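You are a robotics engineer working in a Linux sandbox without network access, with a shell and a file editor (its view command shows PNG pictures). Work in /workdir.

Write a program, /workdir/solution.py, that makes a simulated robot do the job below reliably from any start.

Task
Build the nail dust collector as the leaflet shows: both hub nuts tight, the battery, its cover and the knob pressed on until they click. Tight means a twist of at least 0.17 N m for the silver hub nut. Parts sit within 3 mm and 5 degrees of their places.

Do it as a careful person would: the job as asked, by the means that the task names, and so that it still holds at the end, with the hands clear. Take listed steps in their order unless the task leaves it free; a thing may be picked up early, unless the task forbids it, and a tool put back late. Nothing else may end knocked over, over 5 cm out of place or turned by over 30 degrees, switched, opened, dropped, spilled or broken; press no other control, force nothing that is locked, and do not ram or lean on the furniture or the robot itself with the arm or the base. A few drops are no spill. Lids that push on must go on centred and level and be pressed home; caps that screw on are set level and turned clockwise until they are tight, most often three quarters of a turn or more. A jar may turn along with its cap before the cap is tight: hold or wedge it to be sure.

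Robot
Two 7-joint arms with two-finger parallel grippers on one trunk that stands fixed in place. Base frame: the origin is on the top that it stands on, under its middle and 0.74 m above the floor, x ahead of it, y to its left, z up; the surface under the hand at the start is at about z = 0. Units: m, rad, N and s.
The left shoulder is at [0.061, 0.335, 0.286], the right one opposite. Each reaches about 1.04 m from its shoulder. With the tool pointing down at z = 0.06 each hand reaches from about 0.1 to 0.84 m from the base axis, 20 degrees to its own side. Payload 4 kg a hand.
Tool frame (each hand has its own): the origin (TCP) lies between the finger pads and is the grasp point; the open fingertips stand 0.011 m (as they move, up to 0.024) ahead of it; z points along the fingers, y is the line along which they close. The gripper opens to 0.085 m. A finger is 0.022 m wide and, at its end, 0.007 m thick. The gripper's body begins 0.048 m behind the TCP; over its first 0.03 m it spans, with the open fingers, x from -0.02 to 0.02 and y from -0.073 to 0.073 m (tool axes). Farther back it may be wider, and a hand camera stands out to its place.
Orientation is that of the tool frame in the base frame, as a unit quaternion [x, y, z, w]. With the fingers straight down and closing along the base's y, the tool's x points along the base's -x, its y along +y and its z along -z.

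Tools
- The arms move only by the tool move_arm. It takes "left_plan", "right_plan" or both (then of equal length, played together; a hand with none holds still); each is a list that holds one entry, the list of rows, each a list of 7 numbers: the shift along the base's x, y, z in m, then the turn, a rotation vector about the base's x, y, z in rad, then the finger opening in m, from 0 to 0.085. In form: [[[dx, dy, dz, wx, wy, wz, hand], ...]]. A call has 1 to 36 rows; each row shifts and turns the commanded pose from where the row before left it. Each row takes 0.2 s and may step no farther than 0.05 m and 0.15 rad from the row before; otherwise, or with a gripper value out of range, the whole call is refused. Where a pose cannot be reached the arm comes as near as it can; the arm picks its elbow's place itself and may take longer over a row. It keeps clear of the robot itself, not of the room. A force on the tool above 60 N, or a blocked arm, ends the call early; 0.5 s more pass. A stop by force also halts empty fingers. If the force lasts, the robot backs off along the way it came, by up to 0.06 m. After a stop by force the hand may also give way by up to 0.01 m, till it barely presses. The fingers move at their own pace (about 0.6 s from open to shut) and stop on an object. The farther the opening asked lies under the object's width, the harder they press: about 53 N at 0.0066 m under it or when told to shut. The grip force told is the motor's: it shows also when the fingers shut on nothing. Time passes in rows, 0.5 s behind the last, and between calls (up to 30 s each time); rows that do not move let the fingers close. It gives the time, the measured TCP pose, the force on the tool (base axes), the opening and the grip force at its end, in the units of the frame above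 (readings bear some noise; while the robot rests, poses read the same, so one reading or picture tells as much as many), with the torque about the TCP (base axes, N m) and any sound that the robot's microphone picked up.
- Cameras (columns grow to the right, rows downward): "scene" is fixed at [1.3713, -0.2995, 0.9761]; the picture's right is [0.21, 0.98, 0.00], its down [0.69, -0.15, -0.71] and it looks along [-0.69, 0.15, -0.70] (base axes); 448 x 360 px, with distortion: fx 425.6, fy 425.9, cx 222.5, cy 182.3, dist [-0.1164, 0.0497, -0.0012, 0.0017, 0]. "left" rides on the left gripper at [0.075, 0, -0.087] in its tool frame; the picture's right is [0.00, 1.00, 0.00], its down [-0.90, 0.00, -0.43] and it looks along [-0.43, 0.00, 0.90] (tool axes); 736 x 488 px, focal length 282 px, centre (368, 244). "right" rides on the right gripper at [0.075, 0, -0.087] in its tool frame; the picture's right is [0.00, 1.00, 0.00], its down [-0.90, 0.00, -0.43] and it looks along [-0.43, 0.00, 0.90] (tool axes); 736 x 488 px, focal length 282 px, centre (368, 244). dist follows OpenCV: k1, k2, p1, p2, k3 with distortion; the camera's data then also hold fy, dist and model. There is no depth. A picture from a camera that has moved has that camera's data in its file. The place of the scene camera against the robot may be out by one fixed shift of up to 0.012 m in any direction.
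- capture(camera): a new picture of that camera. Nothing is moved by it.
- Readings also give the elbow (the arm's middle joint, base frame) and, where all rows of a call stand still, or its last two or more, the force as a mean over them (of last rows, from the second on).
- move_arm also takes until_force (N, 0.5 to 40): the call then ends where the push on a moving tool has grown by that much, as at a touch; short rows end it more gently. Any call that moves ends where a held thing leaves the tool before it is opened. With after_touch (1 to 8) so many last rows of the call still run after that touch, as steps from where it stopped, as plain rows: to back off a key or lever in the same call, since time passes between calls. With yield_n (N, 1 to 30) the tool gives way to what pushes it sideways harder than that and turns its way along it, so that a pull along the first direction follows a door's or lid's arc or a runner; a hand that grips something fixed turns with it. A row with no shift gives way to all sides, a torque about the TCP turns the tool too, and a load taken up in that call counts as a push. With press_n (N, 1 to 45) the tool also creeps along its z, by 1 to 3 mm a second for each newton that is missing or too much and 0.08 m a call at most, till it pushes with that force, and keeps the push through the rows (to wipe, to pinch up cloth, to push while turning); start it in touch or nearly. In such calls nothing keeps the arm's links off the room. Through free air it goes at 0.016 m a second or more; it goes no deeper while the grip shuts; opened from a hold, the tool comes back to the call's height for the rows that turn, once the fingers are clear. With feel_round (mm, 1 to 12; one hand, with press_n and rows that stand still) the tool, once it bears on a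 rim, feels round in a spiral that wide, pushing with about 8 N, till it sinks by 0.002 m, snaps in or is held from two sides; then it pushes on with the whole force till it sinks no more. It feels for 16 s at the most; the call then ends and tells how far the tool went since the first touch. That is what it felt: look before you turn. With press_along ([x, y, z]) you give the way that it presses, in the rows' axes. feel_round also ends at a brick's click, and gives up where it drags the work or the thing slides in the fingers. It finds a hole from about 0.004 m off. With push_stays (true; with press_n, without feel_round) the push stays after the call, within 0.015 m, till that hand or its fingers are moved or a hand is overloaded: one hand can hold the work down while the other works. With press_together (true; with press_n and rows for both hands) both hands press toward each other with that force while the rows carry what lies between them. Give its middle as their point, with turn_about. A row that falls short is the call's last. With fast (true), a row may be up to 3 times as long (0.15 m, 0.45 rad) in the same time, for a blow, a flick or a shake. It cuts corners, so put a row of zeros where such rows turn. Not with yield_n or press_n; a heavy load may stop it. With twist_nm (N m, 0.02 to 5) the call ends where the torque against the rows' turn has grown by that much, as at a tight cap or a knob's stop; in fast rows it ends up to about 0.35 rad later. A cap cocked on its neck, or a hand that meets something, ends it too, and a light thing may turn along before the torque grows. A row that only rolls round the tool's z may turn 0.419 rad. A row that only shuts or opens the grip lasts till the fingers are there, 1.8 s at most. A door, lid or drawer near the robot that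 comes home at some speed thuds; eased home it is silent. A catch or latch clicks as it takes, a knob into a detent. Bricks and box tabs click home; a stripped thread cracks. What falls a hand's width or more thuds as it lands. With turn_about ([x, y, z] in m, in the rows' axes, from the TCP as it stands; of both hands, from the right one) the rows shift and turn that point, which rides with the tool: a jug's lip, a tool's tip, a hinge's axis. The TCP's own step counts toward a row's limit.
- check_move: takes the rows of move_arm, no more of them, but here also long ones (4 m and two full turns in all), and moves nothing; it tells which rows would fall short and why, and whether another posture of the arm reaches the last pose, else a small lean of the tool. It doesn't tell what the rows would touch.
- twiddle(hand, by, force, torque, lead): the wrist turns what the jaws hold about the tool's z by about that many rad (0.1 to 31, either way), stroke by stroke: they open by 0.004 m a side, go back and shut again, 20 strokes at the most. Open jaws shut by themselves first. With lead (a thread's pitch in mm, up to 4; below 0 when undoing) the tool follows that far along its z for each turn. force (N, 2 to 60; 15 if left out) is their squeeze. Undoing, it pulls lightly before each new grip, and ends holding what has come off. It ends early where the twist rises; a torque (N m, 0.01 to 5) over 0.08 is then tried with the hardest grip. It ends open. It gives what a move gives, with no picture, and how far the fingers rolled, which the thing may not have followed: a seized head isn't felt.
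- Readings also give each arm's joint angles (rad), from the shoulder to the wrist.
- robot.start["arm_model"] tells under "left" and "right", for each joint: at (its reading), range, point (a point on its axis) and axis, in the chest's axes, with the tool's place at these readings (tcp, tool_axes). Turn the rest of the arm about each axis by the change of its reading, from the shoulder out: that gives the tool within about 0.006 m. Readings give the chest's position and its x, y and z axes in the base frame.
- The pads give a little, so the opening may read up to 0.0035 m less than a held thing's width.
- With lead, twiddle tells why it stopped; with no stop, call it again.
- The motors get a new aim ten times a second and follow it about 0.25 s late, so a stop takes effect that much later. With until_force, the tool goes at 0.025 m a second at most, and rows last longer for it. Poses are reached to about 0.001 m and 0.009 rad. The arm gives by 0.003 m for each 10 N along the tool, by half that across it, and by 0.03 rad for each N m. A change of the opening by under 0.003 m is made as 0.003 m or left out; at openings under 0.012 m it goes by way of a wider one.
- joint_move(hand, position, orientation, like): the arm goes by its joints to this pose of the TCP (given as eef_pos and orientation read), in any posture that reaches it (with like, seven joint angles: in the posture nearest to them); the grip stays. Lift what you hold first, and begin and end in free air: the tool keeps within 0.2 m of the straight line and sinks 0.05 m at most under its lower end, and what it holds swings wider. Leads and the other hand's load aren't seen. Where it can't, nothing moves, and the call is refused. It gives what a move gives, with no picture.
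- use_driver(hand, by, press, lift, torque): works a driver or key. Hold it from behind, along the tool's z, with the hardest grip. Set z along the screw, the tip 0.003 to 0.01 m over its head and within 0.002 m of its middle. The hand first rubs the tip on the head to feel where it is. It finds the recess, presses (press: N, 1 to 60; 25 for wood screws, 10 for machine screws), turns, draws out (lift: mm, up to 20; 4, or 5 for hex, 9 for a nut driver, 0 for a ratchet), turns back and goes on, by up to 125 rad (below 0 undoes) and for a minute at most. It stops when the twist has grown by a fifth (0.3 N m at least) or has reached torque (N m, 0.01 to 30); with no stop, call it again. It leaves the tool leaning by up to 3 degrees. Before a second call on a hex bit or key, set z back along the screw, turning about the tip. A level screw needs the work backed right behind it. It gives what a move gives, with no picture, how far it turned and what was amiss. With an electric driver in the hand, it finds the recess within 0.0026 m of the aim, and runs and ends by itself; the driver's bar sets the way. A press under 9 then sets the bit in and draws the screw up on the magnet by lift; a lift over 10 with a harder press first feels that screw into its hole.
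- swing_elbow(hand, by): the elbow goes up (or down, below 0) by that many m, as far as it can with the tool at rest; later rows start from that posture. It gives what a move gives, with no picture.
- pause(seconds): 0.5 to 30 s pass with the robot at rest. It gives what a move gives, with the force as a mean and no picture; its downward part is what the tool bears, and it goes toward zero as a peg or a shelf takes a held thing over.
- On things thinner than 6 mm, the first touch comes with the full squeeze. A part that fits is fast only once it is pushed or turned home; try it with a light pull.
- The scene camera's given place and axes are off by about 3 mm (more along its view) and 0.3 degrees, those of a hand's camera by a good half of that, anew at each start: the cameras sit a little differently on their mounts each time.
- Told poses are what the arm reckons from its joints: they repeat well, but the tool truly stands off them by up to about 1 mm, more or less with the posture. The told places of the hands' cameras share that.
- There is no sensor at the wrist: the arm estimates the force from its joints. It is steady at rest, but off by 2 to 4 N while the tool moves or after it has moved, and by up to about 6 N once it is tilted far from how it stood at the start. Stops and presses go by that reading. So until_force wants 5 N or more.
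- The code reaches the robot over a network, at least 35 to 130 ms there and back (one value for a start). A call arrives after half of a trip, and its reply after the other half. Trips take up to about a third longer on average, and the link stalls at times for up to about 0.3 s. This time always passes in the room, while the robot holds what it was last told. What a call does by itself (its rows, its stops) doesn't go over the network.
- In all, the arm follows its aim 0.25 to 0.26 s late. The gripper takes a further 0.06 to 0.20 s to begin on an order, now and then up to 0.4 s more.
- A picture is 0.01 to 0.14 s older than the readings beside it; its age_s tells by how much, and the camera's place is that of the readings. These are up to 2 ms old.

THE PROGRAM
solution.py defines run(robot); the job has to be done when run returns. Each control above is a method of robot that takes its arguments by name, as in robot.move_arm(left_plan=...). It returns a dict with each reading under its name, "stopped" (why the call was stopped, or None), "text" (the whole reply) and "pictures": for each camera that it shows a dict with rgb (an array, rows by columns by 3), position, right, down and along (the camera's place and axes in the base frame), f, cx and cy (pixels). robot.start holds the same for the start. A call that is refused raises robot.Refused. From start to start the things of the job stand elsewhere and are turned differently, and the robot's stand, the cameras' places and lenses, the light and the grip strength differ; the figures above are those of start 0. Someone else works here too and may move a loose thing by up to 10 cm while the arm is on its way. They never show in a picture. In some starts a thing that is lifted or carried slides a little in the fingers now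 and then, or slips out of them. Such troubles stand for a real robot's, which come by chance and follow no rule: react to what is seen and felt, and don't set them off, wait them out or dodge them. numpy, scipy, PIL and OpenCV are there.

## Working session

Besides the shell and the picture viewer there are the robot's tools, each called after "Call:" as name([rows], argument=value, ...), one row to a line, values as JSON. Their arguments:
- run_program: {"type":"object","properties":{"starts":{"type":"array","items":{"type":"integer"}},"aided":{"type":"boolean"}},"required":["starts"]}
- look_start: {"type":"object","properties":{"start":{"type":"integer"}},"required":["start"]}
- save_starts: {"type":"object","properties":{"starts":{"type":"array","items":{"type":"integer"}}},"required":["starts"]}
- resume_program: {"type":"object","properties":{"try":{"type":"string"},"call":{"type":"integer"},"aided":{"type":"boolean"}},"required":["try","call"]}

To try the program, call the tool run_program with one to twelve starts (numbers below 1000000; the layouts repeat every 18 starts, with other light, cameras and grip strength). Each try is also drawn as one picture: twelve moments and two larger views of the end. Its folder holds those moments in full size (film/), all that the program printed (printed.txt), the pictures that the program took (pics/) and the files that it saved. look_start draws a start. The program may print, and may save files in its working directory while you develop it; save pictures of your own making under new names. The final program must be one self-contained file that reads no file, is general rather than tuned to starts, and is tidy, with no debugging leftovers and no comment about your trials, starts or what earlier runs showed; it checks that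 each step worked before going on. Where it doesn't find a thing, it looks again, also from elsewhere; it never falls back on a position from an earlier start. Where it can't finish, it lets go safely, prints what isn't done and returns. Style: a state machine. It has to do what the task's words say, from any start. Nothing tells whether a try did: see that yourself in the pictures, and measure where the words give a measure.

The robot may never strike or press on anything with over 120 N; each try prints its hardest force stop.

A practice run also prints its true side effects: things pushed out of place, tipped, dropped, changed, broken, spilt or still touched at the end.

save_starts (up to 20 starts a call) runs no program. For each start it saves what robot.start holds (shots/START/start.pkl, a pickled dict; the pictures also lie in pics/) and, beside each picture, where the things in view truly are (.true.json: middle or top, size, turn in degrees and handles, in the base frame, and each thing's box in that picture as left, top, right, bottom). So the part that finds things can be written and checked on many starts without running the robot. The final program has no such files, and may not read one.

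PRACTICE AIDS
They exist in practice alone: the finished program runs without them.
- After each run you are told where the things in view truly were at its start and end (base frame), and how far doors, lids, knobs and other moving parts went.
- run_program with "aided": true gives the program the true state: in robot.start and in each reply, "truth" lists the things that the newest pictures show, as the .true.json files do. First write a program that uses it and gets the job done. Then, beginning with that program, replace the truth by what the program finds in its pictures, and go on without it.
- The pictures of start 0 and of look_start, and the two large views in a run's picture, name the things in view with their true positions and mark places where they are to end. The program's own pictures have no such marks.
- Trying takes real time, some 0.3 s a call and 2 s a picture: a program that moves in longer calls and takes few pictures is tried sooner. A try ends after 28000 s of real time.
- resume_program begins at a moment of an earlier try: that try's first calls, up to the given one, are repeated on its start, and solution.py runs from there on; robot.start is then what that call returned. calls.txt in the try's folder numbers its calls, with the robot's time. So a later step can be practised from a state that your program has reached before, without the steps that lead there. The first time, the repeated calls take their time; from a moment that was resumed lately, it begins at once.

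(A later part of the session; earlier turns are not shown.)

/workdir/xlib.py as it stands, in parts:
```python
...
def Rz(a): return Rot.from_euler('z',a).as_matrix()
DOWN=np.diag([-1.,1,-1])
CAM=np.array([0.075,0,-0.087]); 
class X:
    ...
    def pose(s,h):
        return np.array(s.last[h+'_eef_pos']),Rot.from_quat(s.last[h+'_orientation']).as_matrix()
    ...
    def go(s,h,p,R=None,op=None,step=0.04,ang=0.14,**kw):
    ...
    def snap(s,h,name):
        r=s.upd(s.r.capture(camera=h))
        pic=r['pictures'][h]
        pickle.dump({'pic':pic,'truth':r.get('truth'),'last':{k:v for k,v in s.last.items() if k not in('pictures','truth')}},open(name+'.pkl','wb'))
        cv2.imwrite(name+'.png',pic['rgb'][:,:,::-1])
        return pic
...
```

Call:
run_program(starts=[1], aided=true)

```text
start 1: the program ran to its end; ended at 29 s after 28 calls; force stops 0; side effects: none; picture: runs/003_start1/film.png
truly, at the start (base frame, m): dust collector base middle [0.512, -0.12, 0.029], turned 2.0 degrees; fan motor middle [0.703, -0.291, 0.037], turned 8.0 degrees; fan impeller middle [0.684, -0.192, 0.018], turned 2.0 degrees; pleated dust filter middle [0.68, -0.072, 0.021], turned 2.0 degrees; fan motor middle [0.82, -0.273, 0.037], turned 62.0 degrees; fan impeller middle [0.808, -0.191, 0.018], turned 152.0 degrees; pleated dust filter middle [0.788, -0.069, 0.021], turned 2.0 degrees; fan shroud middle [0.286, -0.078, 0.046], turned 2.0 degrees; steel grille middle [0.295, -0.294, 0.018], turned 2.0 degrees; wrist rest middle [0.292, -0.189, 0.048], turned 2.0 degrees; silver hub nut middle [0.446, -0.26, 0.014], turned 2.0 degrees; silver hub nut middle [0.506, -0.258, 0.014], turned 2.0 degrees; orange battery pack middle [0.463, -0.314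, 0.02], turned 2.0 degrees; battery cover middle [0.578, -0.31, 0.015], turned 2.0 degrees; speed knob middle [0.581, -0.253, 0.016], turned 2.0 degrees; dust collector leaflet middle [0.552, 0.155, 0.133], turned 2.0 degrees
truly, at the end (base frame, m): dust collector base middle [0.512, -0.12, 0.029], turned 2.0 degrees; fan motor middle [0.703, -0.291, 0.037], turned 8.0 degrees; fan impeller middle [0.684, -0.192, 0.018], turned 2.0 degrees; pleated dust filter middle [0.68, -0.072, 0.021], turned 2.0 degrees; fan motor middle [0.82, -0.273, 0.037], turned 62.0 degrees; fan impeller middle [0.808, -0.191, 0.018], turned 152.0 degrees; pleated dust filter middle [0.788, -0.069, 0.021], turned 2.0 degrees; fan shroud middle [0.286, -0.078, 0.046], turned 2.0 degrees; steel grille middle [0.295, -0.294, 0.018], turned 2.0 degrees; wrist rest middle [0.292, -0.189, 0.048], turned 2.0 degrees; silver hub nut middle [0.446, -0.26, 0.014], turned 2.0 degrees; silver hub nut middle [0.506, -0.258, 0.014], turned 2.0 degrees; orange battery pack middle [0.463, -0.314, 0.02], turned 2.0 degrees; battery cover middle [0.578, -0.31, 0.015], turned 2.0 degrees; speed knob middle [0.581, -0.253, 0.016], turned 2.0 degrees; dust collector leaflet middle [0.552, 0.155, 0.133], turned 2.0 degrees
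, 'text', 'time_s', 'left_eef_pos', 'left_orientation', 'left_force', 'left_ft_torque', 'left_gripper_width', 'left_gripper_force', 'left_joint angles', 'left_elbow', 'left hand out of reach, approached as far as the arm can', 'right_eef_pos', 'right_orientation', 'right_force', 'right_ft_torque', 'right_gripper_width', 'right_gripper_force', 'right_joint angles', 'right_elbow', "left joints allow a turn about the tool's z of", 'chest position', 'chest axes', 'truth', 'pictures']) []
left go [0.402  0.1383 0.2495] err mm [ 0.   0.4 -0.6] ang [ 0.008  0.    -0.006] F [1.2, -1.1, 2.3] w 0.0851 q [0.935, 0.51, 0.222, 1.522, 0.284, 1.487, 0.777] t 8.4
left go [0.502  0.1383 0.2495] err mm [ 1.1 -0.1  0.5] ang [-0.004  0.003  0.005] F [0.2, -0.7, 0.9] w 0.0851 q [0.792, 0.679, 0.258, 1.21, 0.267, 1.564, 0.96] t 10.0
left go [0.602  0.1383 0.2495] err mm [-0.3  0.5 -0.7] ang [-0.     0.001 -0.003] F [0.9, -0.3, 0.7] w 0.0851 q [0.653, 0.902, 0.255, 0.771, 0.267, 1.724, 1.114] t 11.4
left go [0.702  0.1383 0.2495] err mm [-36.8  -0.9  -0.8] ang [-0.    -0.002 -0.003] F [0.7, 0.4, 1.0] w 0.0851 q [0.534, 1.201, 0.265, 0.11, 0.262, 2.044, 1.262] t 13.0
left go [0.402  0.1023 0.1783] err mm [-0.6 -0.2  0.4] ang [ 0.001 -0.005  0.002] F [1.0, -0.8, 0.8] w 0.0851 q [1.004, 0.648, 0.265, 1.531, 0.22, 1.358, 0.719] t 16.0
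left go [0.502  0.1023 0.1783] err mm [1.1 0.8 0.1] ang [0.001 0.003 0.004] F [0.0, -0.7, 1.4] w 0.0851 q [0.838, 0.805, 0.26, 1.215, 0.23, 1.466, 0.881] t 17.4
left go [0.602  0.1023 0.1783] err mm [-0.6  0.3 -0.5] ang [ 0.001  0.005 -0.002] F [1.0, -0.8, 2.0] w 0.0851 q [0.696, 1.011, 0.253, 0.777, 0.234, 1.646, 1.031] t 18.9
left go [0.702  0.1023 0.1783] err mm [-34.    0.1   0.2] ang [-0.004 -0.001 -0.002] F [0.8, -1.4, 1.1] w 0.0851 q [0.562, 1.33, 0.265, 0.037, 0.223, 2.018, 1.178] t 20.9
left go [0.402  0.0753 0.1249] err mm [-0.4 -1.   0.5] ang [-0.004 -0.004 -0.002] F [0.8, 0.3, 1.3] w 0.0851 q [1.011, 0.759, 0.232, 1.504, 0.201, 1.281, 0.667] t 24.0
left go [0.502  0.0753 0.1249] err mm [ 1.   0.3 -1.2] ang [0.008 0.004 0.001] F [1.2, 0.1, 0.5] w 0.0851 q [0.867, 0.913, 0.255, 1.183, 0.206, 1.412, 0.831] t 25.5
left go [0.602  0.0753 0.1249] err mm [-0.9  0.4  0. ] ang [0.001 0.001 0.003] F [1.0, -1.0, 1.7] w 0.0851 q [0.724, 1.105, 0.251, 0.738, 0.211, 1.609, 0.967] t 26.9
left go [0.702  0.0753 0.1249] err mm [-39.7  -0.2   0.5] ang [-0.001 -0.005  0.002] F [1.7, -0.6, 1.5] w 0.0851 q [0.6, 1.403, 0.264, 0.037, 0.206, 1.967, 1.103] t 28.4
```

```bash
cd /workdir; ls runs/003_start1 runs/003_start1/*/ | head -80; head -c 5000 runs/003_start1/printed.txt | tail -c 3000; cat runs/003_start1/calls.txt | head
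```

```text
runs/003_start1:
calls.txt
film
film.png
leaf_00.pkl
leaf_00.png
leaf_01.pkl
leaf_01.png
leaf_02.pkl
leaf_02.png
leaf_03.pkl
leaf_03.png
leaf_10.pkl
leaf_10.png
leaf_11.pkl
leaf_11.png
leaf_12.pkl
leaf_12.png
leaf_13.pkl
leaf_13.png
leaf_20.pkl
leaf_20.png
leaf_21.pkl
leaf_21.png
leaf_22.pkl
leaf_22.png
leaf_23.pkl
leaf_23.png
leaf_all.pkl
leaf_all.png
pics
printed.txt
solution.py

runs/003_start1/film/:
00_0s.png
01_0s.png
02_6s.png
03_6s.png
04_11s.png
05_11s.png
06_17s.png
07_17s.png
08_24s.png
09_24s.png
10_29s.png
11_29s.png

runs/003_start1/pics/:
000_left.json
000_left.png
000_right.json
000_right.png
000_scene.json
000_scene.png
005_left.json
005_left.png
007_left.json
007_left.png
009_left.json
009_left.png
012_left.json
012_left.png
014_left.json
014_left.png
016_left.json
016_left.png
019_left.json
019_left.png
021_left.json
021_left.png
023_left.json
023_left.png
026_left.json
026_left.png
028_left.json
028_left.png
030_left.json
030_left.png
032_left.json
_top_z': [0.008, 0.022]}, {'name': 'speed knob', 'centre': [0.581, -0.253, 0.016], 'size': [0.024, 0.023, 0.016], 'yaw': 2.0, 'tilt': 0, 'foot_top_z': [0.008, 0.024]}, {'name': 'dust collector leaflet', 'centre': [0.552, 0.155, 0.133], 'size': [0.42, 0.193, 0.265], 'yaw': 2.0, 'tilt': 0, 'foot_top_z': [0.0, 0.265]}]
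[[-2.22044605e-16 -1.00000000e+00  0.00000000e+00]
 [-8.66025404e-01  1.92296269e-16  5.00000000e-01]
 [-5.00000000e-01  1.11022302e-16 -8.66025404e-01]]
right go [ 0.3  -0.45  0.35] err mm [-0.4 -0.4  0.3] ang None F [0.6, -0.4, -0.9] w 0.0851 q [1.548, -0.833, 0.902, 1.838, 0.644, 1.834, 2.496] t 1.6
left go [ 0.5  -0.1   0.36] err mm [ 0.  -0.1 -0.5] ang [0.003 0.003 0.003] F [0.4, 0.6, 0.6] w 0.0851 q [0.789, 0.878, 0.112, 0.318, -0.093, 1.953, 0.815] t 4.6
left go [ 0.55   -0.0215  0.2622] err mm [-33.6 -50.5  63.7] ang [-0.352 -0.004  0.   ] F [0.6, -0.9, 1.2] w 0.0851 q [0.803, 0.972, 0.169, 0.246, -0.007, 2.039, 0.866] t 5.8
time_s: 5.8
left_eef_pos: [0.5164, -0.072, 0.3259]
left_orientation: [0.705, -0.704, -0.059, -0.062]
left_force: [0.6, -0.9, 1.2]
left_ft_torque: [0.12, 0.01, -0.08]
left_gripper_width: 0.0851
left_gripper_force: 0.0
left_joint angles: [0.803, 0.972, 0.169, 0.246, -0.007, 2.039, 0.866]
left_elbow: [0.3061, 0.083, 0.522]
left hand out of reach, approached as far as the arm can: row 2 (row 2: joint 6 at its end (1 is at the shoulder); short by 0.02 m and 0.087 rad)
right_eef_pos: [0.2996, -0.4498, 0.35]
right_orientation: [0.0, 1.0, 0.001, 0.0]
right_force: [0.6, -0.9, -1.0]
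right_ft_torque: [0.3, 0.1, 0.07]
right_gripper_width: 0.0851
right_gripper_force: 0.1
right_joint angles: [1.552, -0.829, 0.906, 1.838, 0.644, 1.834, 2.494]
right_elbow: [0.0622, -0.6373, 0.5739]
left joints allow a turn about the tool's z of: [2.269, -4.014]
chest position: [0.0001, 0.0002, 0.2858]
chest axes: [[1.0, 0.0, 0.0], [0.0, 1.0, 0.0], [0.0, 0.0, 1.0]]
dict_keys(['stopped', 'text', 'time_s', 'left_eef_pos', 'left_orientation', 'left_force', 'left_ft_torque', 'left_gripper_width', 'left_gripper_force', 'left_joint angles', 'left_elbow', 'left hand out of reach, approached as far as the arm can', 'right_eef_pos', 'right_orientation', 'right_force', 'right_ft_torque', 'right_gripper_width', 'right_gripper_force', 'right_joint angles', 'right_elbow', "left joints allow a turn about the tool's z of", 'chest position', 'chest axes', 'truth', 'pictures']) []
left go [0.402  0.1383 0.2495] err mm [ 0.   0.4 -0.6] ang [ 0.008  0.    -0.006] F [1.2, -1.1, 2.3] w 0.0851 q [0.935, 0.51, 0.222, 1.522, 0.284, 1.487, 0.777] t 8.4
left go [0.502  0.1383 0.2495] err mm [ 1.1 -0.1  0.5] ang [-0.004  0.003  0.005] F [0.2, -0.7, 0.9] w 0.0851 q [0.792, 0.679, 0.258, 1.21, 0.267, 1.564, 0.96] t 10.0
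left go [0.602  0.1383 0.2495] err mm [-0.3  0.5 -0.7] ang [-0.     0.001 -0.003] F [0.9, -0.3, 0.7] w 0.0851 q [0.653, 0.902, 0.255, 0.771, 0.267, 1.724, 1.114] t 11.4
left go [0.702  0.1383 0.2495] err mm [-36.8  -0.9  -0.8] ang [-0.    -0.002 -0.0031 1.6 s move_arm
2 4.6 s move_arm
3 5.8 s move_arm
4 6.0 s capture
5 8.4 s move_arm
6 8.6 s capture
7 10.0 s move_arm
8 10.1 s capture
9 11.4 s move_arm
10 11.5 s capture
```

```bash
cd /workdir; python3 -c "
import cv2,numpy as np
for n in ['leaf_all','leaf_00','leaf_01','leaf_02','leaf_03','leaf_10','leaf_11','leaf_12','leaf_13','leaf_20','leaf_21','leaf_22','leaf_23']:
    im=cv2.imread(f'runs/003_start1/{n}.png')[::-1,::-1]
    cv2.imwrite(f'v/{n}.png',cv2.resize(im,None,fx=1.8,fy=1.8,interpolation=cv2.INTER_CUBIC))
"
```

```text
(no output)
```

View /workdir/v/leaf_11.png

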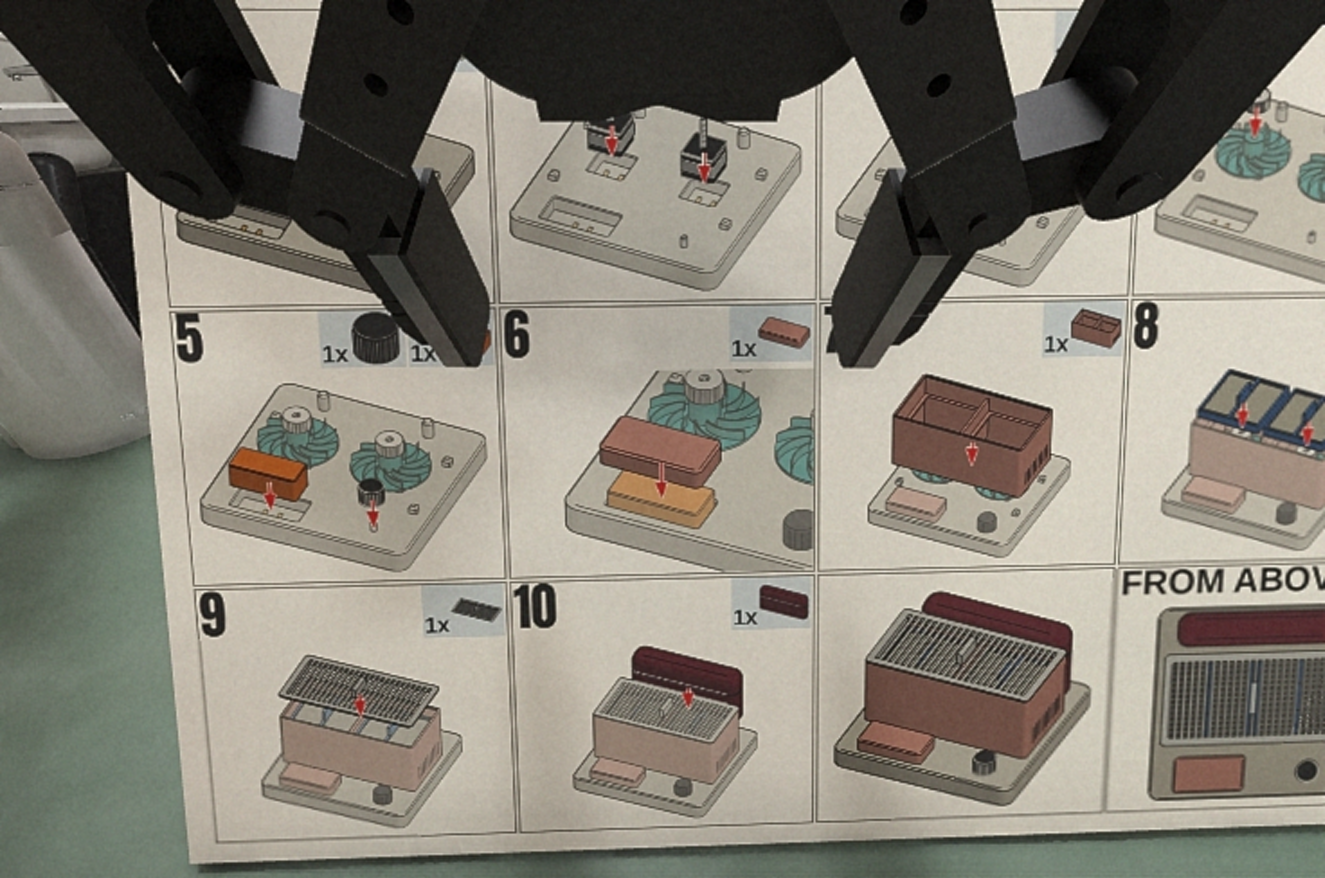

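View /workdir/v/leaf_02.png

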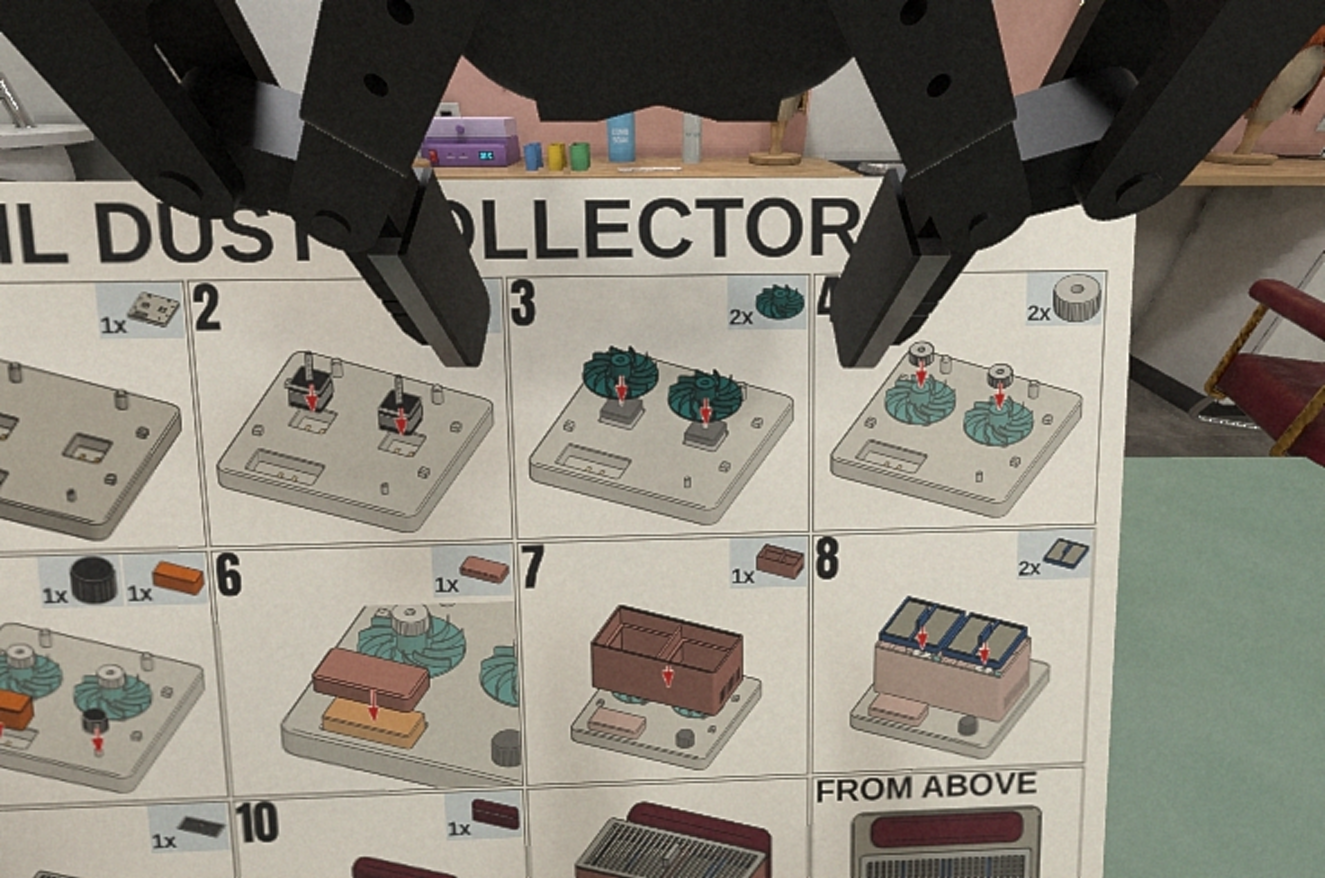

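View /workdir/v/leaf_23.png

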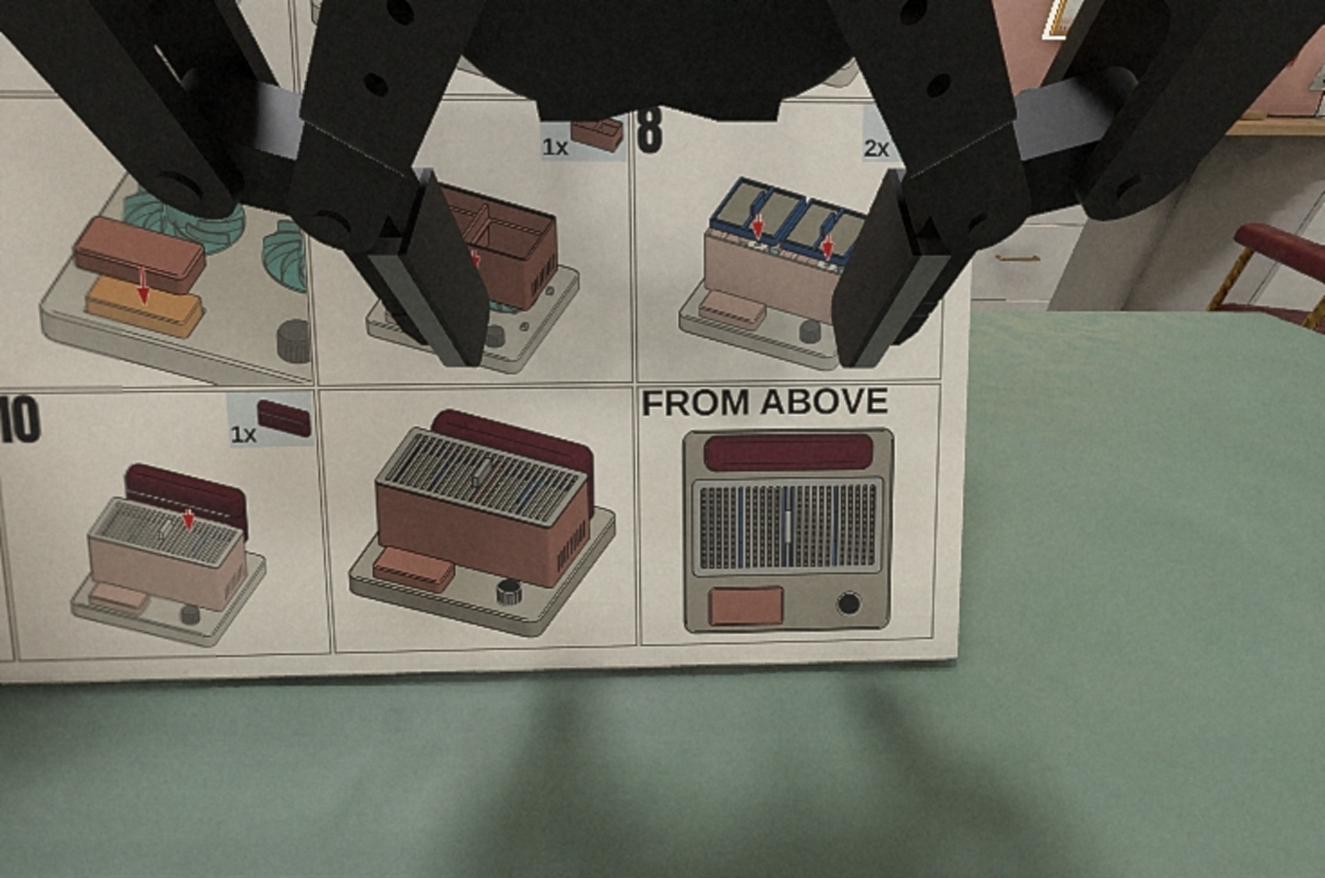

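```bash
cd /workdir; cat > x2.py <<'EOF'
def run(robot):
    x=X(robot)
    T=robot.start['truth']
    def get(n,i=0): return [t for t in T if t['name']==n][i]
    x.go('left',[0.35,0.35,0.42])
    h='right'
    b=get('dust collector base')
    items=[('base',b,0.19),('motor',get('fan motor'),0.19),('imp',get('fan impeller'),0.15),('filt',get('pleated dust filter'),0.16),('knob',get('speed knob'),0.14),('nut',get('silver hub nut'),0.14),('bat',get('orange battery pack'),0.15),('grille',get('steel grille'),0.21),('rest',get('wrist rest'),0.22),('shroud',get('fan shroud'),0.22)]
    for n,t,z in items:
        c=np.array(t['centre'])
        for k,yaw in enumerate((0,-np.pi/2) if n not in('base','motor','imp') else (0,-np.pi/2,np.pi/2)):
            R=Rz(yaw)@DOWN
            p,_=x.pose(h); x.go(h,[p[0],p[1],max(p[2],0.14)])
            cam=np.array([c[0],c[1],z])+R[:,0]*(0.0 if k==0 else 0.06)
            p=cam-R@CAM
            x.go(h,[p[0],p[1],max(0.14,p[2])],R)
            x.go(h,p,R)
            x.snap(h,f'{n}_{k}')
EOF
cat xlib.py x2.py > solution.py
```

```text
(no output)
```

Call:
run_program(starts=[1], aided=true)

```text
start 1: the program ran to its end; ended at 88 s after 93 calls; force stops 0; side effects: none; picture: runs/004_start1/film.png
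truly, at the start (base frame, m): dust collector base middle [0.512, -0.12, 0.029], turned 2.0 degrees; fan motor middle [0.703, -0.291, 0.037], turned 8.0 degrees; fan impeller middle [0.684, -0.192, 0.018], turned 2.0 degrees; pleated dust filter middle [0.68, -0.072, 0.021], turned 2.0 degrees; fan motor middle [0.82, -0.273, 0.037], turned 62.0 degrees; fan impeller middle [0.808, -0.191, 0.018], turned 152.0 degrees; pleated dust filter middle [0.788, -0.069, 0.021], turned 2.0 degrees; fan shroud middle [0.286, -0.078, 0.046], turned 2.0 degrees; steel grille middle [0.295, -0.294, 0.018], turned 2.0 degrees; wrist rest middle [0.292, -0.189, 0.048], turned 2.0 degrees; silver hub nut middle [0.446, -0.26, 0.014], turned 2.0 degrees; silver hub nut middle [0.506, -0.258, 0.014], turned 2.0 degrees; orange battery pack middle [0.463, -0.314, 0.02], turned 2.0 degrees; battery cover middle [0.578, -0.31, 0.015], turned 2.0 degrees; speed knob middle [0.581, -0.253, 0.016], turned 2.0 degrees; dust collector leaflet middle [0.552, 0.155, 0.133], turned 2.0 degrees
truly, at the end (base frame, m): dust collector base middle [0.512, -0.12, 0.029], turned 2.0 degrees; fan motor middle [0.703, -0.291, 0.037], turned 8.0 degrees; fan impeller middle [0.684, -0.192, 0.018], turned 2.0 degrees; pleated dust filter middle [0.68, -0.072, 0.021], turned 2.0 degrees; fan motor middle [0.82, -0.273, 0.037], turned 62.0 degrees; fan impeller middle [0.808, -0.191, 0.018], turned 152.0 degrees; pleated dust filter middle [0.788, -0.069, 0.021], turned 2.0 degrees; fan shroud middle [0.286, -0.078, 0.046], turned 2.0 degrees; steel grille middle [0.295, -0.294, 0.018], turned 2.0 degrees; wrist rest middle [0.292, -0.189, 0.048], turned 2.0 degrees; silver hub nut middle [0.446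, -0.26, 0.014], turned 2.0 degrees; silver hub nut middle [0.506, -0.258, 0.014], turned 2.0 degrees; orange battery pack middle [0.463, -0.314, 0.02], turned 2.0 degrees; battery cover middle [0.578, -0.31, 0.015], turned 2.0 degrees; speed knob middle [0.581, -0.253, 0.016], turned 2.0 degrees; dust collector board middle [0.514, -0.182, 0.004], turned 2.0 degrees
-0.7, -0.3] w 0.0851 q [3.054, -0.497, 2.99, 1.801, 0.017, 0.84, -3.056] t 74.8
right go [ 0.295 -0.309  0.14 ] err mm [199.3  28.9  -0.2] ang [ 0.05  -0.056  1.686] F [-0.5, 0.1, 0.4] w 0.0851 q [3.047, -0.496, 2.991, 1.805, 0.007, 0.843, -3.068] t 75.7
right go [ 0.295 -0.309  0.123] err mm [196.   27.6  16.4] ang [ 0.051 -0.064  1.668] F [-0.8, -0.3, 0.3] w 0.0851 q [3.037, -0.487, 2.991, 1.824, -0.003, 0.827, -3.07] t 76.5
right go [ 0.491  -0.2814  0.14  ] err mm [-0.2  0.   0.6] ang None F [-1.5, -0.2, 0.4] w 0.0851 q [3.037, -0.485, 2.99, 1.822, -0.002, 0.831, -3.07] t 77.7
right go [ 0.367 -0.189  0.14 ] err mm [116.5 -88.5   0.6] ang [ 0.072 -0.01   0.1  ] F [-0.6, -0.9, 0.4] w 0.0851 q [3.06, -0.469, 3.009, 1.847, -0.016, 0.819, -3.068] t 78.5
right go [ 0.367 -0.189  0.133] err mm [110.7 -86.3   6.9] ang [ 0.08  -0.008  0.092] F [0.1, -0.5, -0.1] w 0.0851 q [3.053, -0.463, 3.002, 1.866, -0.026, 0.81, -3.067] t 79.4
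right go [ 0.4777 -0.2753  0.14  ] err mm [ 0.3  0.1 -0.2] ang None F [0.1, -0.5, -0.2] w 0.0851 q [3.053, -0.464, 3.002, 1.864, -0.026, 0.81, -3.067] t 80.3
right go [ 0.292 -0.204  0.14 ] err mm [ 1.843e+02 -7.110e+01 -1.000e-01] ang [ 0.059 -0.078  1.65 ] F [-0.9, -0.4, 0.1] w 0.0851 q [3.047, -0.457, 3.0, 1.876, -0.035, 0.801, -3.072] t 81.2
right go [ 0.292 -0.204  0.133] err mm [182.5 -72.1   6.7] ang [ 0.068 -0.075  1.632] F [-0.2, -0.3, 0.1] w 0.0851 q [3.04, -0.459, 3.0, 1.874, -0.04, 0.808, -3.077] t 82.0
right go [ 0.4745 -0.2761  0.14  ] err mm [0.1 0.6 0.4] ang None F [-0.5, -1.5, 0.0] w 0.0851 q [3.042, -0.457, 2.998, 1.873, -0.04, 0.812, -3.079] t 83.0
right go [ 0.361 -0.078  0.14 ] err mm [ 108.3 -191.7    0.3] ang [ 0.098 -0.012  0.066] F [0.1, -2.1, -0.4] w 0.0851 q [3.046, -0.447, 2.993, 1.897, -0.047, 0.792, -3.081] t 83.8
right go [ 0.361 -0.078  0.133] err mm [ 105.5 -187.9    7.3] ang [ 0.106 -0.016  0.074] F [0.1, -1.1, -0.4] w 0.0851 q [3.042, -0.44, 2.985, 1.911, -0.054, 0.78, -3.074] t 84.7
right go [ 0.4665 -0.2659  0.1403] err mm [-0.1  0.  -0.2] ang None F [0.1, -1.2, -0.4] w 0.0851 q [3.042, -0.442, 2.985, 1.909, -0.054, 0.78, -3.074] t 85.7
right go [ 0.286 -0.093  0.14 ] err mm [ 1.784e+02 -1.726e+02  1.000e-01] ang [ 0.079 -0.095  1.623] F [0.6, 0.0, 0.0] w 0.0851 q [3.061, -0.438, 3.014, 1.913, -0.08, 0.785, -3.065] t 86.5
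right go [ 0.286 -0.093  0.133] err mm [ 176.4 -171.9    6.8] ang [ 0.081 -0.103  1.609] F [-0.3, 0.4, 1.5] w 0.0851 q [3.058, -0.433, 3.012, 1.925, -0.087, 0.775, -3.072] t 87.3
```

```bash
cd /workdir; cut -c1-200 runs/004_start1/printed.txt | awk 'NR%3==1' | cut -d' ' -f3- | head -30; python3 -c "
import cv2,numpy as np
for n in ['base_0']:
    im=cv2.imread(f'runs/004_start1/{n}.png')
    cv2.imwrite(f'v/a.png',cv2.resize(im,None,fx=1.8,fy=1.8,interpolation=cv2.INTER_CUBIC))
"
```

```text
[0.35 0.35 0.42] err mm [-0.8  0.2  0.2] ang None F [0.7, -0.4, 1.2] w 0.0851 q [-1.407, 0.41, -1.902, 1.527, 0.391, 1.737, 2.69] t 4.4
[ 0.587 -0.12   0.103] err mm [0.5 0.1 0.7] ang [ 0.     0.    -0.002] F [-0.2, -0.9, 0.3] w 0.0851 q [2.978, -1.066, 2.025, 1.358, 0.96, 1.295, 2.154] t 8.7
[ 0.512 -0.135  0.103] err mm [ 1. -1.  1.] ang [ 0.003  0.003 -0.001] F [-0.1, 0.2, 0.4] w 0.0851 q [3.011, -0.805, 2.314, 1.653, 0.677, 0.997, 0.641] t 14.3
[ 0.512 -0.105  0.103] err mm [0.  0.5 0.2] ang [-0.003  0.008  0.007] F [-1.3, -1.2, 1.1] w 0.0851 q [3.063, -0.85, 2.269, 1.6, 0.721, 1.051, -2.571] t 22.1
[ 0.778 -0.291  0.103] err mm [-52.8  33.3  32.6] ang [ 0.018 -0.004  0.321] F [-0.6, 0.2, -0.5] w 0.0851 q [3.049, -1.059, 2.635, 0.754, 0.424, 1.398, -3.067] t 26.6
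[ 0.703 -0.306  0.103] err mm [21.9 44.6 36.5] ang [ 0.01  -0.02   1.866] F [-0.3, 0.1, 0.2] w 0.0851 q [3.056, -1.047, 2.681, 0.752, 0.382, 1.398, -3.07] t 29.2
[ 0.703 -0.276  0.103] err mm [ 0.4 -0.6  1.1] ang [ 0.001 -0.004 -0.003] F [-0.3, -0.7, -0.1] w 0.0851 q [2.918, -1.072, 2.407, 0.96, 0.654, 1.306, -1.955] t 33.7
[ 0.759 -0.192  0.063] err mm [-17.2 -27.2  77.1] ang [-0.002  0.004  0.493] F [-1.4, -1.5, 0.6] w 0.0851 q [3.063, -1.243, 2.035, 0.548, 1.011, 1.628, -3.056] t 38.7
[ 0.684 -0.207  0.063] err mm [ 57.1 -13.7  76.2] ang [ 0.    -0.003  2.052] F [-1.0, -0.8, 0.5] w 0.0851 q [3.06, -1.216, 2.124, 0.574, 0.922, 1.59, -3.06] t 42.1
[ 0.684 -0.177  0.063] err mm [ 0.3 -0.2 -0.5] ang [ 0.006 -0.     0.   ] F [-0.6, -0.9, 0.8] w 0.0851 q [2.96, -1.255, 2.002, 1.023, 1.066, 1.388, -2.295] t 46.4
[ 0.755 -0.072  0.073] err mm [-51.6 -76.8  66.5] ang [ 0.004 -0.008  1.132] F [-1.9, -1.5, 0.3] w 0.0851 q [3.058, -1.326, 1.595, 0.775, 1.381, 1.719, -2.714] t 50.2
[ 0.68  -0.087  0.073] err mm [ 20.9 -56.8  62.5] ang [ 2.000e-03 -1.300e-02  2.357e+00] F [-0.8, -0.7, 0.7] w 0.0851 q [3.063, -1.293, 1.709, 0.784, 1.274, 1.665, -3.054] t 53.2
[ 0.656 -0.253  0.053] err mm [34.6 80.6 81.4] ang [ 0.018 -0.008  0.622] F [-0.7, -0.7, -0.2] w 0.0851 q [3.061, -1.068, 2.318, 0.902, 0.695, 1.389, -3.06] t 56.6
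[ 0.581 -0.268  0.053] err mm [107.6  92.4  86.8] ang [ 0.007 -0.031  2.167] F [-0.9, -0.5, 0.2] w 0.0851 q [3.061, -1.038, 2.367, 0.922, 0.641, 1.365, -3.063] t 59.3
[ 0.521 -0.26   0.053] err mm [143.8  67.9  83.2] ang [ 0.036 -0.016  0.52 ] F [0.0, -0.4, 0.3] w 0.0851 q [3.061, -0.93, 2.564, 1.079, 0.443, 1.234, -3.061] t 62.1
[ 0.446 -0.275  0.053] err mm [215.3  79.1  85.6] ang [ 0.025 -0.056  2.059] F [-0.9, -1.2, 0.8] w 0.0851 q [3.06, -0.909, 2.601, 1.1, 0.398, 1.216, -3.061] t 64.7
[ 0.538 -0.314  0.063] err mm [68.2 61.  58.6] ang [ 0.05  -0.01   0.283] F [0.6, -0.1, -0.6] w 0.0851 q [3.06, -0.749, 2.876, 1.407, 0.154, 1.002, -3.056] t 68.0
[ 0.463 -0.329  0.063] err mm [138.3  70.9  76. ] ang [ 0.037 -0.06   1.805] F [-0.7, -0.3, 0.2] w 0.0851 q [3.061, -0.709, 2.908, 1.414, 0.108, 1.023, -3.061] t 70.6
[ 0.37  -0.294  0.123] err mm [126.5  15.6  12.8] ang [ 0.06  -0.01   0.142] F [-0.1, -0.6, 0.2] w 0.0851 q [3.056, -0.504, 2.991, 1.806, 0.016, 0.827, -3.056] t 73.8
[ 0.295 -0.309  0.123] err mm [196.   27.6  16.4] ang [ 0.051 -0.064  1.668] F [-0.8, -0.3, 0.3] w 0.0851 q [3.037, -0.487, 2.991, 1.824, -0.003, 0.827, -3.07] t 76.5
[ 0.367 -0.189  0.133] err mm [110.7 -86.3   6.9] ang [ 0.08  -0.008  0.092] F [0.1, -0.5, -0.1] w 0.0851 q [3.053, -0.463, 3.002, 1.866, -0.026, 0.81, -3.067] t 79.4
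[ 0.292 -0.204  0.133] err mm [182.5 -72.1   6.7] ang [ 0.068 -0.075  1.632] F [-0.2, -0.3, 0.1] w 0.0851 q [3.04, -0.459, 3.0, 1.874, -0.04, 0.808, -3.077] t 82.0
[ 0.361 -0.078  0.133] err mm [ 105.5 -187.9    7.3] ang [ 0.106 -0.016  0.074] F [0.1, -1.1, -0.4] w 0.0851 q [3.042, -0.44, 2.985, 1.911, -0.054, 0.78, -3.074] t 84.7
[ 0.286 -0.093  0.133] err mm [ 176.4 -171.9    6.8] ang [ 0.081 -0.103  1.609] F [-0.3, 0.4, 1.5] w 0.0851 q [3.058, -0.433, 3.012, 1.925, -0.087, 0.775, -3.072] t 87.3
```

View /workdir/v/a.png

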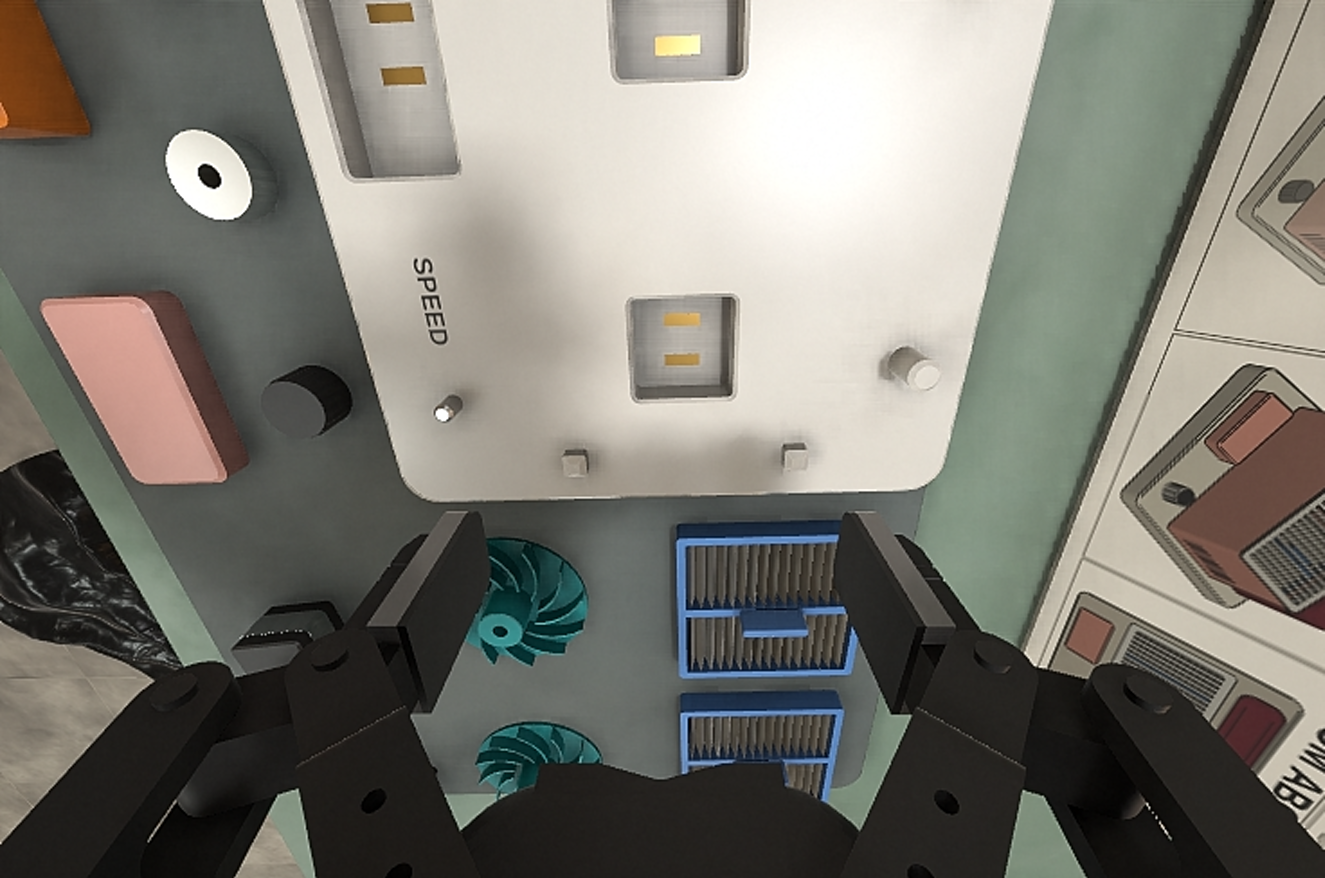

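```bash
cd /workdir; python3 -c "
import pickle,numpy as np
for s in range(18):
    d=pickle.load(open(f'shots/{s}/start.pkl','rb'))
    print(s,d['left_joint angles'],d['right_joint angles'],d['arm_model']['left']['point'][0],d['arm_model']['right']['point'][0])
"
cat >> xlib.py <<'EOF'
class Kin:
    def __init__(s,start,h):
        m=start['arm_model'][h]; A=np.array(start['chest axes']).T; o=np.array(start['chest position'])
        s.at=np.array(m['at']); s.rng=np.array(m['range'])
        s.pt=np.array(m['point'])@A.T+o; s.ax=np.array(m['axis'])@A.T; s.ax/=np.linalg.norm(s.ax,axis=1)[:,None]
        s.tcp=A@np.array(m['tcp'])+o; s.R0=A@np.array(m['tool_axes']).T
    def fk(s,q):
        R=np.eye(3); t=np.zeros(3); P=[];Z=[]
        Rs=Rot.from_rotvec(s.ax*(q-s.at)[:,None]).as_matrix()
        for i in range(7):
            P.append(R@s.pt[i]+t); Z.append(R@s.ax[i])
            t=t+R@(s.pt[i]-Rs[i]@s.pt[i]); R=R@Rs[i]
        return R@s.tcp+t,R@s.R0,np.array(P),np.array(Z)
    def ik(s,p,R,q0):
        q=np.array(q0,float)
        for it in range(100):
            p1,R1,P,Z=s.fk(q)
            e=np.r_[p-p1,0.3*Rot.from_matrix(R@R1.T).as_rotvec()]
            J=np.r_[np.cross(Z,p1-P).T,0.3*Z.T]
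            J[:,2]=0
            dq=J.T@np.linalg.solve(J@J.T+1e-4*np.eye(6),e)
            q+=dq*min(1,0.3/max(1e-9,abs(dq).max()))
            q[:6]=np.clip(q[:6],s.rng[:6,0],s.rng[:6,1])
            if abs(dq).max()<1e-4: break
        q[6]=(q[6]+np.pi)%(2*np.pi)-np.pi
        return q,np.linalg.norm(e)
EOF
python3 -c "
from xlib import *
d=pickle.load(open(f'shots/1/start.pkl','rb'))
np.set_printoptions(precision=3,suppress=True)
for h in ('left','right'):
    k=Kin(d,h)
    print(k.fk(np.zeros(7))[2], k.fk(np.zeros(7))[0],k.fk(np.zeros(7))[3])
    for p in ([.5,-.1,.14],[.5,.1,.14],[.3,-.3,.1],[.3,.3,.1]):
      for y in (0,1.57):
        print(h,p,y,k.ik(np.array(p),Rz(y)@DOWN,[0,.6,0,1.3,0,1.2,0]))
"
```

```text
0 [0.183, 0.607, -0.52, 1.189, 0.291, 1.415, 2.473] [-0.251, 0.208, -0.73, 1.539, 0.14, 1.447, 2.656] [0.06, 0.33, -0.1283] [0.06, -0.33, -0.1283]
1 [0.536, 0.447, -0.162, 1.108, 0.07, 1.592, 2.459] [1.927, -0.569, 1.136, 1.796, 0.511, 1.602, 2.3] [0.06, 0.33, -0.1283] [0.06, -0.33, -0.1283]
2 [2.157, -0.798, 1.211, 1.602, 0.761, 1.801, 2.276] [0.628, 0.29, -0.143, 1.525, 0.042, 1.328, 2.365] [0.06, 0.33, -0.1283] [0.06, -0.33, -0.1283]
3 [-0.799, 0.674, -1.557, 1.587, 0.675, 1.55, 2.37] [0.454, 0.216, -0.283, 1.504, 0.061, 1.429, 2.403] [0.06, 0.33, -0.1283] [0.06, -0.33, -0.1283]
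4 [0.368, 0.396, -0.318, 1.257, 0.122, 1.504, 2.47] [-0.531, 0.326, -1.18, 1.529, 0.3, 1.485, 2.484] [0.06, 0.33, -0.1283] [0.06, -0.33, -0.1283]
5 [0.377, 0.398, -0.316, 1.22, 0.12, 1.543, 2.47] [-0.649, 0.585, -1.354, 1.492, 0.569, 1.517, 2.443] [0.06, 0.33, -0.1283] [0.06, -0.33, -0.1283]
6 [0.679, 0.518, 1.122, 1.6, -0.476, 1.326, -2.632] [0.651, 0.281, -0.115, 1.471, 0.033, 1.391, 2.374] [0.06, 0.33, -0.1283] [0.06, -0.33, -0.1283]
7 [0.108, 0.41, -0.578, 1.55, 0.232, 1.25, 2.421] [0.707, 0.532, 1.164, 1.543, -0.496, 1.391, -2.644] [0.06, 0.33, -0.1283] [0.06, -0.33, -0.1283]
8 [0.019, 0.353, -0.658, 1.442, 0.216, 1.417, 2.463] [-0.482, 0.436, -0.92, 1.602, 0.358, 1.283, 2.649] [0.06, 0.33, -0.1283] [0.06, -0.33, -0.1283]
9 [-0.04, 0.33, -0.681, 1.492, 0.208, 1.395, 2.492] [-0.236, 0.178, -0.651, 1.627, 0.11, 1.374, 2.71] [0.06, 0.33, -0.1283] [0.06, -0.33, -0.1283]
10 [0.162, 0.426, -0.546, 1.51, 0.227, 1.271, 2.407] [-0.562, 0.55, -1.201, 1.513, 0.515, 1.429, 2.48] [0.06, 0.33, -0.1283] [0.06, -0.33, -0.1283]
11 [0.344, 0.387, -0.342, 1.23, 0.127, 1.546, 2.475] [-0.511, 0.555, -1.159, 1.504, 0.511, 1.417, 2.47] [0.06, 0.33, -0.1283] [0.06, -0.33, -0.1283]
12 [0.372, 0.442, -0.335, 1.389, 0.145, 1.333, 2.429] [2.002, -0.541, 1.215, 1.766, 0.504, 1.58, 2.307] [0.06, 0.33, -0.1283] [0.06, -0.33, -0.1283]
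13 [0.264, 0.52, 0.845, 1.496, -0.394, 1.304, -2.522] [0.738, 0.297, -0.026, 1.398, 0.009, 1.447, 2.379] [0.06, 0.33, -0.1283] [0.06, -0.33, -0.1283]
14 [0.457, 0.438, -0.271, 1.133, 0.113, 1.587, 2.438] [2.056, -0.525, 1.253, 1.724, 0.499, 1.592, 2.306] [0.06, 0.33, -0.1283] [0.06, -0.33, -0.1283]
15 [0.435, 0.237, -0.34, 1.442, 0.079, 1.475, 2.368] [-0.597, 0.553, -1.234, 1.531, 0.525, 1.429, 2.48] [0.06, 0.33, -0.1283] [0.06, -0.33, -0.1283]
16 [0.127, 0.408, -0.581, 1.477, 0.227, 1.325, 2.414] [-0.511, 0.557, -1.159, 1.504, 0.511, 1.414, 2.468] [0.06, 0.33, -0.1283] [0.06, -0.33, -0.1283]
17 [0.503, 0.461, 0.937, 1.489, -0.372, 1.382, -2.684] [0.771, 0.307, 0.002, 1.344, -0.002, 1.491, 2.372] [0.06, 0.33, -0.1283] [0.06, -0.33, -0.1283]
[[0.06  0.33  0.158]
 [0.06  0.336 0.286]
 [0.06  0.342 0.496]
 [0.06  0.336 0.707]
 [0.06  0.329 0.915]
 [0.06  0.329 1.021]
 [0.06  0.329 1.188]] [0.06  0.329 1.33 ] [[ 0.  0. -1.]
 [ 0.  1.  0.]
 [ 0. -0.  1.]
 [-0.  1. -0.]
 [ 0. -0.  1.]
 [-0.  1. -0.]
 [ 0.  0.  1.]]
left [0.5, -0.1, 0.14] 0 (array([ 0.772,  0.866,  0.   ,  1.059, -0.   ,  1.217,  2.37 ]), np.float64(2.4790362743878024e-07))
left [0.5, -0.1, 0.14] 1.57 (array([ 0.772,  0.866,  0.   ,  1.059, -0.   ,  1.217,  0.8  ]), np.float64(8.859786007092618e-06))
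left [0.5, 0.1, 0.14] 0 (array([0.479, 0.607, 0.   , 1.58 , 0.   , 0.954, 2.662]), np.float64(1.70925760413051e-05))
left [0.5, 0.1, 0.14] 1.57 (array([0.479, 0.607, 0.   , 1.58 , 0.   , 0.954, 1.092]), np.float64(1.6254377758491365e-05))
left [0.3, -0.3, 0.1] 0 (array([ 1.205,  1.073,  0.   ,  0.747, -0.   ,  1.322,  1.937]), np.float64(9.272450770152121e-07))
left [0.3, -0.3, 0.1] 1.57 (array([ 1.205,  1.073,  0.   ,  0.747, -0.   ,  1.322,  0.367]), np.float64(4.4764050909380116e-06))
left [0.3, 0.3, 0.1] 0 (array([0.12 , 0.255, 0.   , 2.44 , 0.   , 0.447, 3.022]), np.float64(8.739963875159996e-06))
left [0.3, 0.3, 0.1] 1.57 (array([0.12 , 0.255, 0.   , 2.44 , 0.   , 0.447, 1.452]), np.float64(5.606148361853452e-07))
[[ 0.06  -0.33   0.158]
 [ 0.06  -0.335  0.286]
 [ 0.06  -0.342  0.496]
 [ 0.06  -0.335  0.707]
 [ 0.06  -0.329  0.915]
 [ 0.06  -0.329  1.021]
 [ 0.06  -0.328  1.189]] [ 0.06  -0.329  1.331] [[ 0.  0.  1.]
 [-0.  1.  0.]
 [-0. -0. -1.]
 [ 0.  1.  0.]
 [-0.  0. -1.]
 [ 0.  1.  0.]
 [ 0.  0. -1.]]
right [0.5, -0.1, 0.14] 0 (array([ 0.479,  0.607,  0.   ,  1.582, -0.   ,  0.953,  2.663]), np.float64(1.6432272766675757e-05))
right [0.5, -0.1, 0.14] 1.57 (array([ 0.478,  0.607,  0.   ,  1.581, -0.   ,  0.954, -2.05 ]), np.float64(2.7151211645492536e-06))
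right [0.5, 0.1, 0.14] 0 (array([ 0.772,  0.865,  0.   ,  1.061, -0.   ,  1.216,  2.37 ]), np.float64(2.409591783746153e-07))
right [0.5, 0.1, 0.14] 1.57 (array([ 0.771,  0.865,  0.   ,  1.061, -0.   ,  1.216, -2.343]), np.float64(3.5114007060564867e-07))
right [0.3, -0.3, 0.1] 0 (array([ 0.118,  0.254,  0.   ,  2.44 , -0.   ,  0.447,  3.024]), np.float64(8.624449408874473e-06))
right [0.3, -0.3, 0.1] 1.57 (array([ 0.118,  0.255,  0.   ,  2.44 , -0.   ,  0.447, -1.689]), np.float64(8.165553435177702e-06))
right [0.3, 0.3, 0.1] 0 (array([ 1.205,  1.071,  0.   ,  0.75 , -0.   ,  1.32 ,  1.937]), np.float64(9.01180084683917e-07))
right [0.3, 0.3, 0.1] 1.57 (array([ 1.205,  1.071,  0.   ,  0.75 , -0.   ,  1.32 , -2.776]), np.float64(1.3873145312342577e-06))
```

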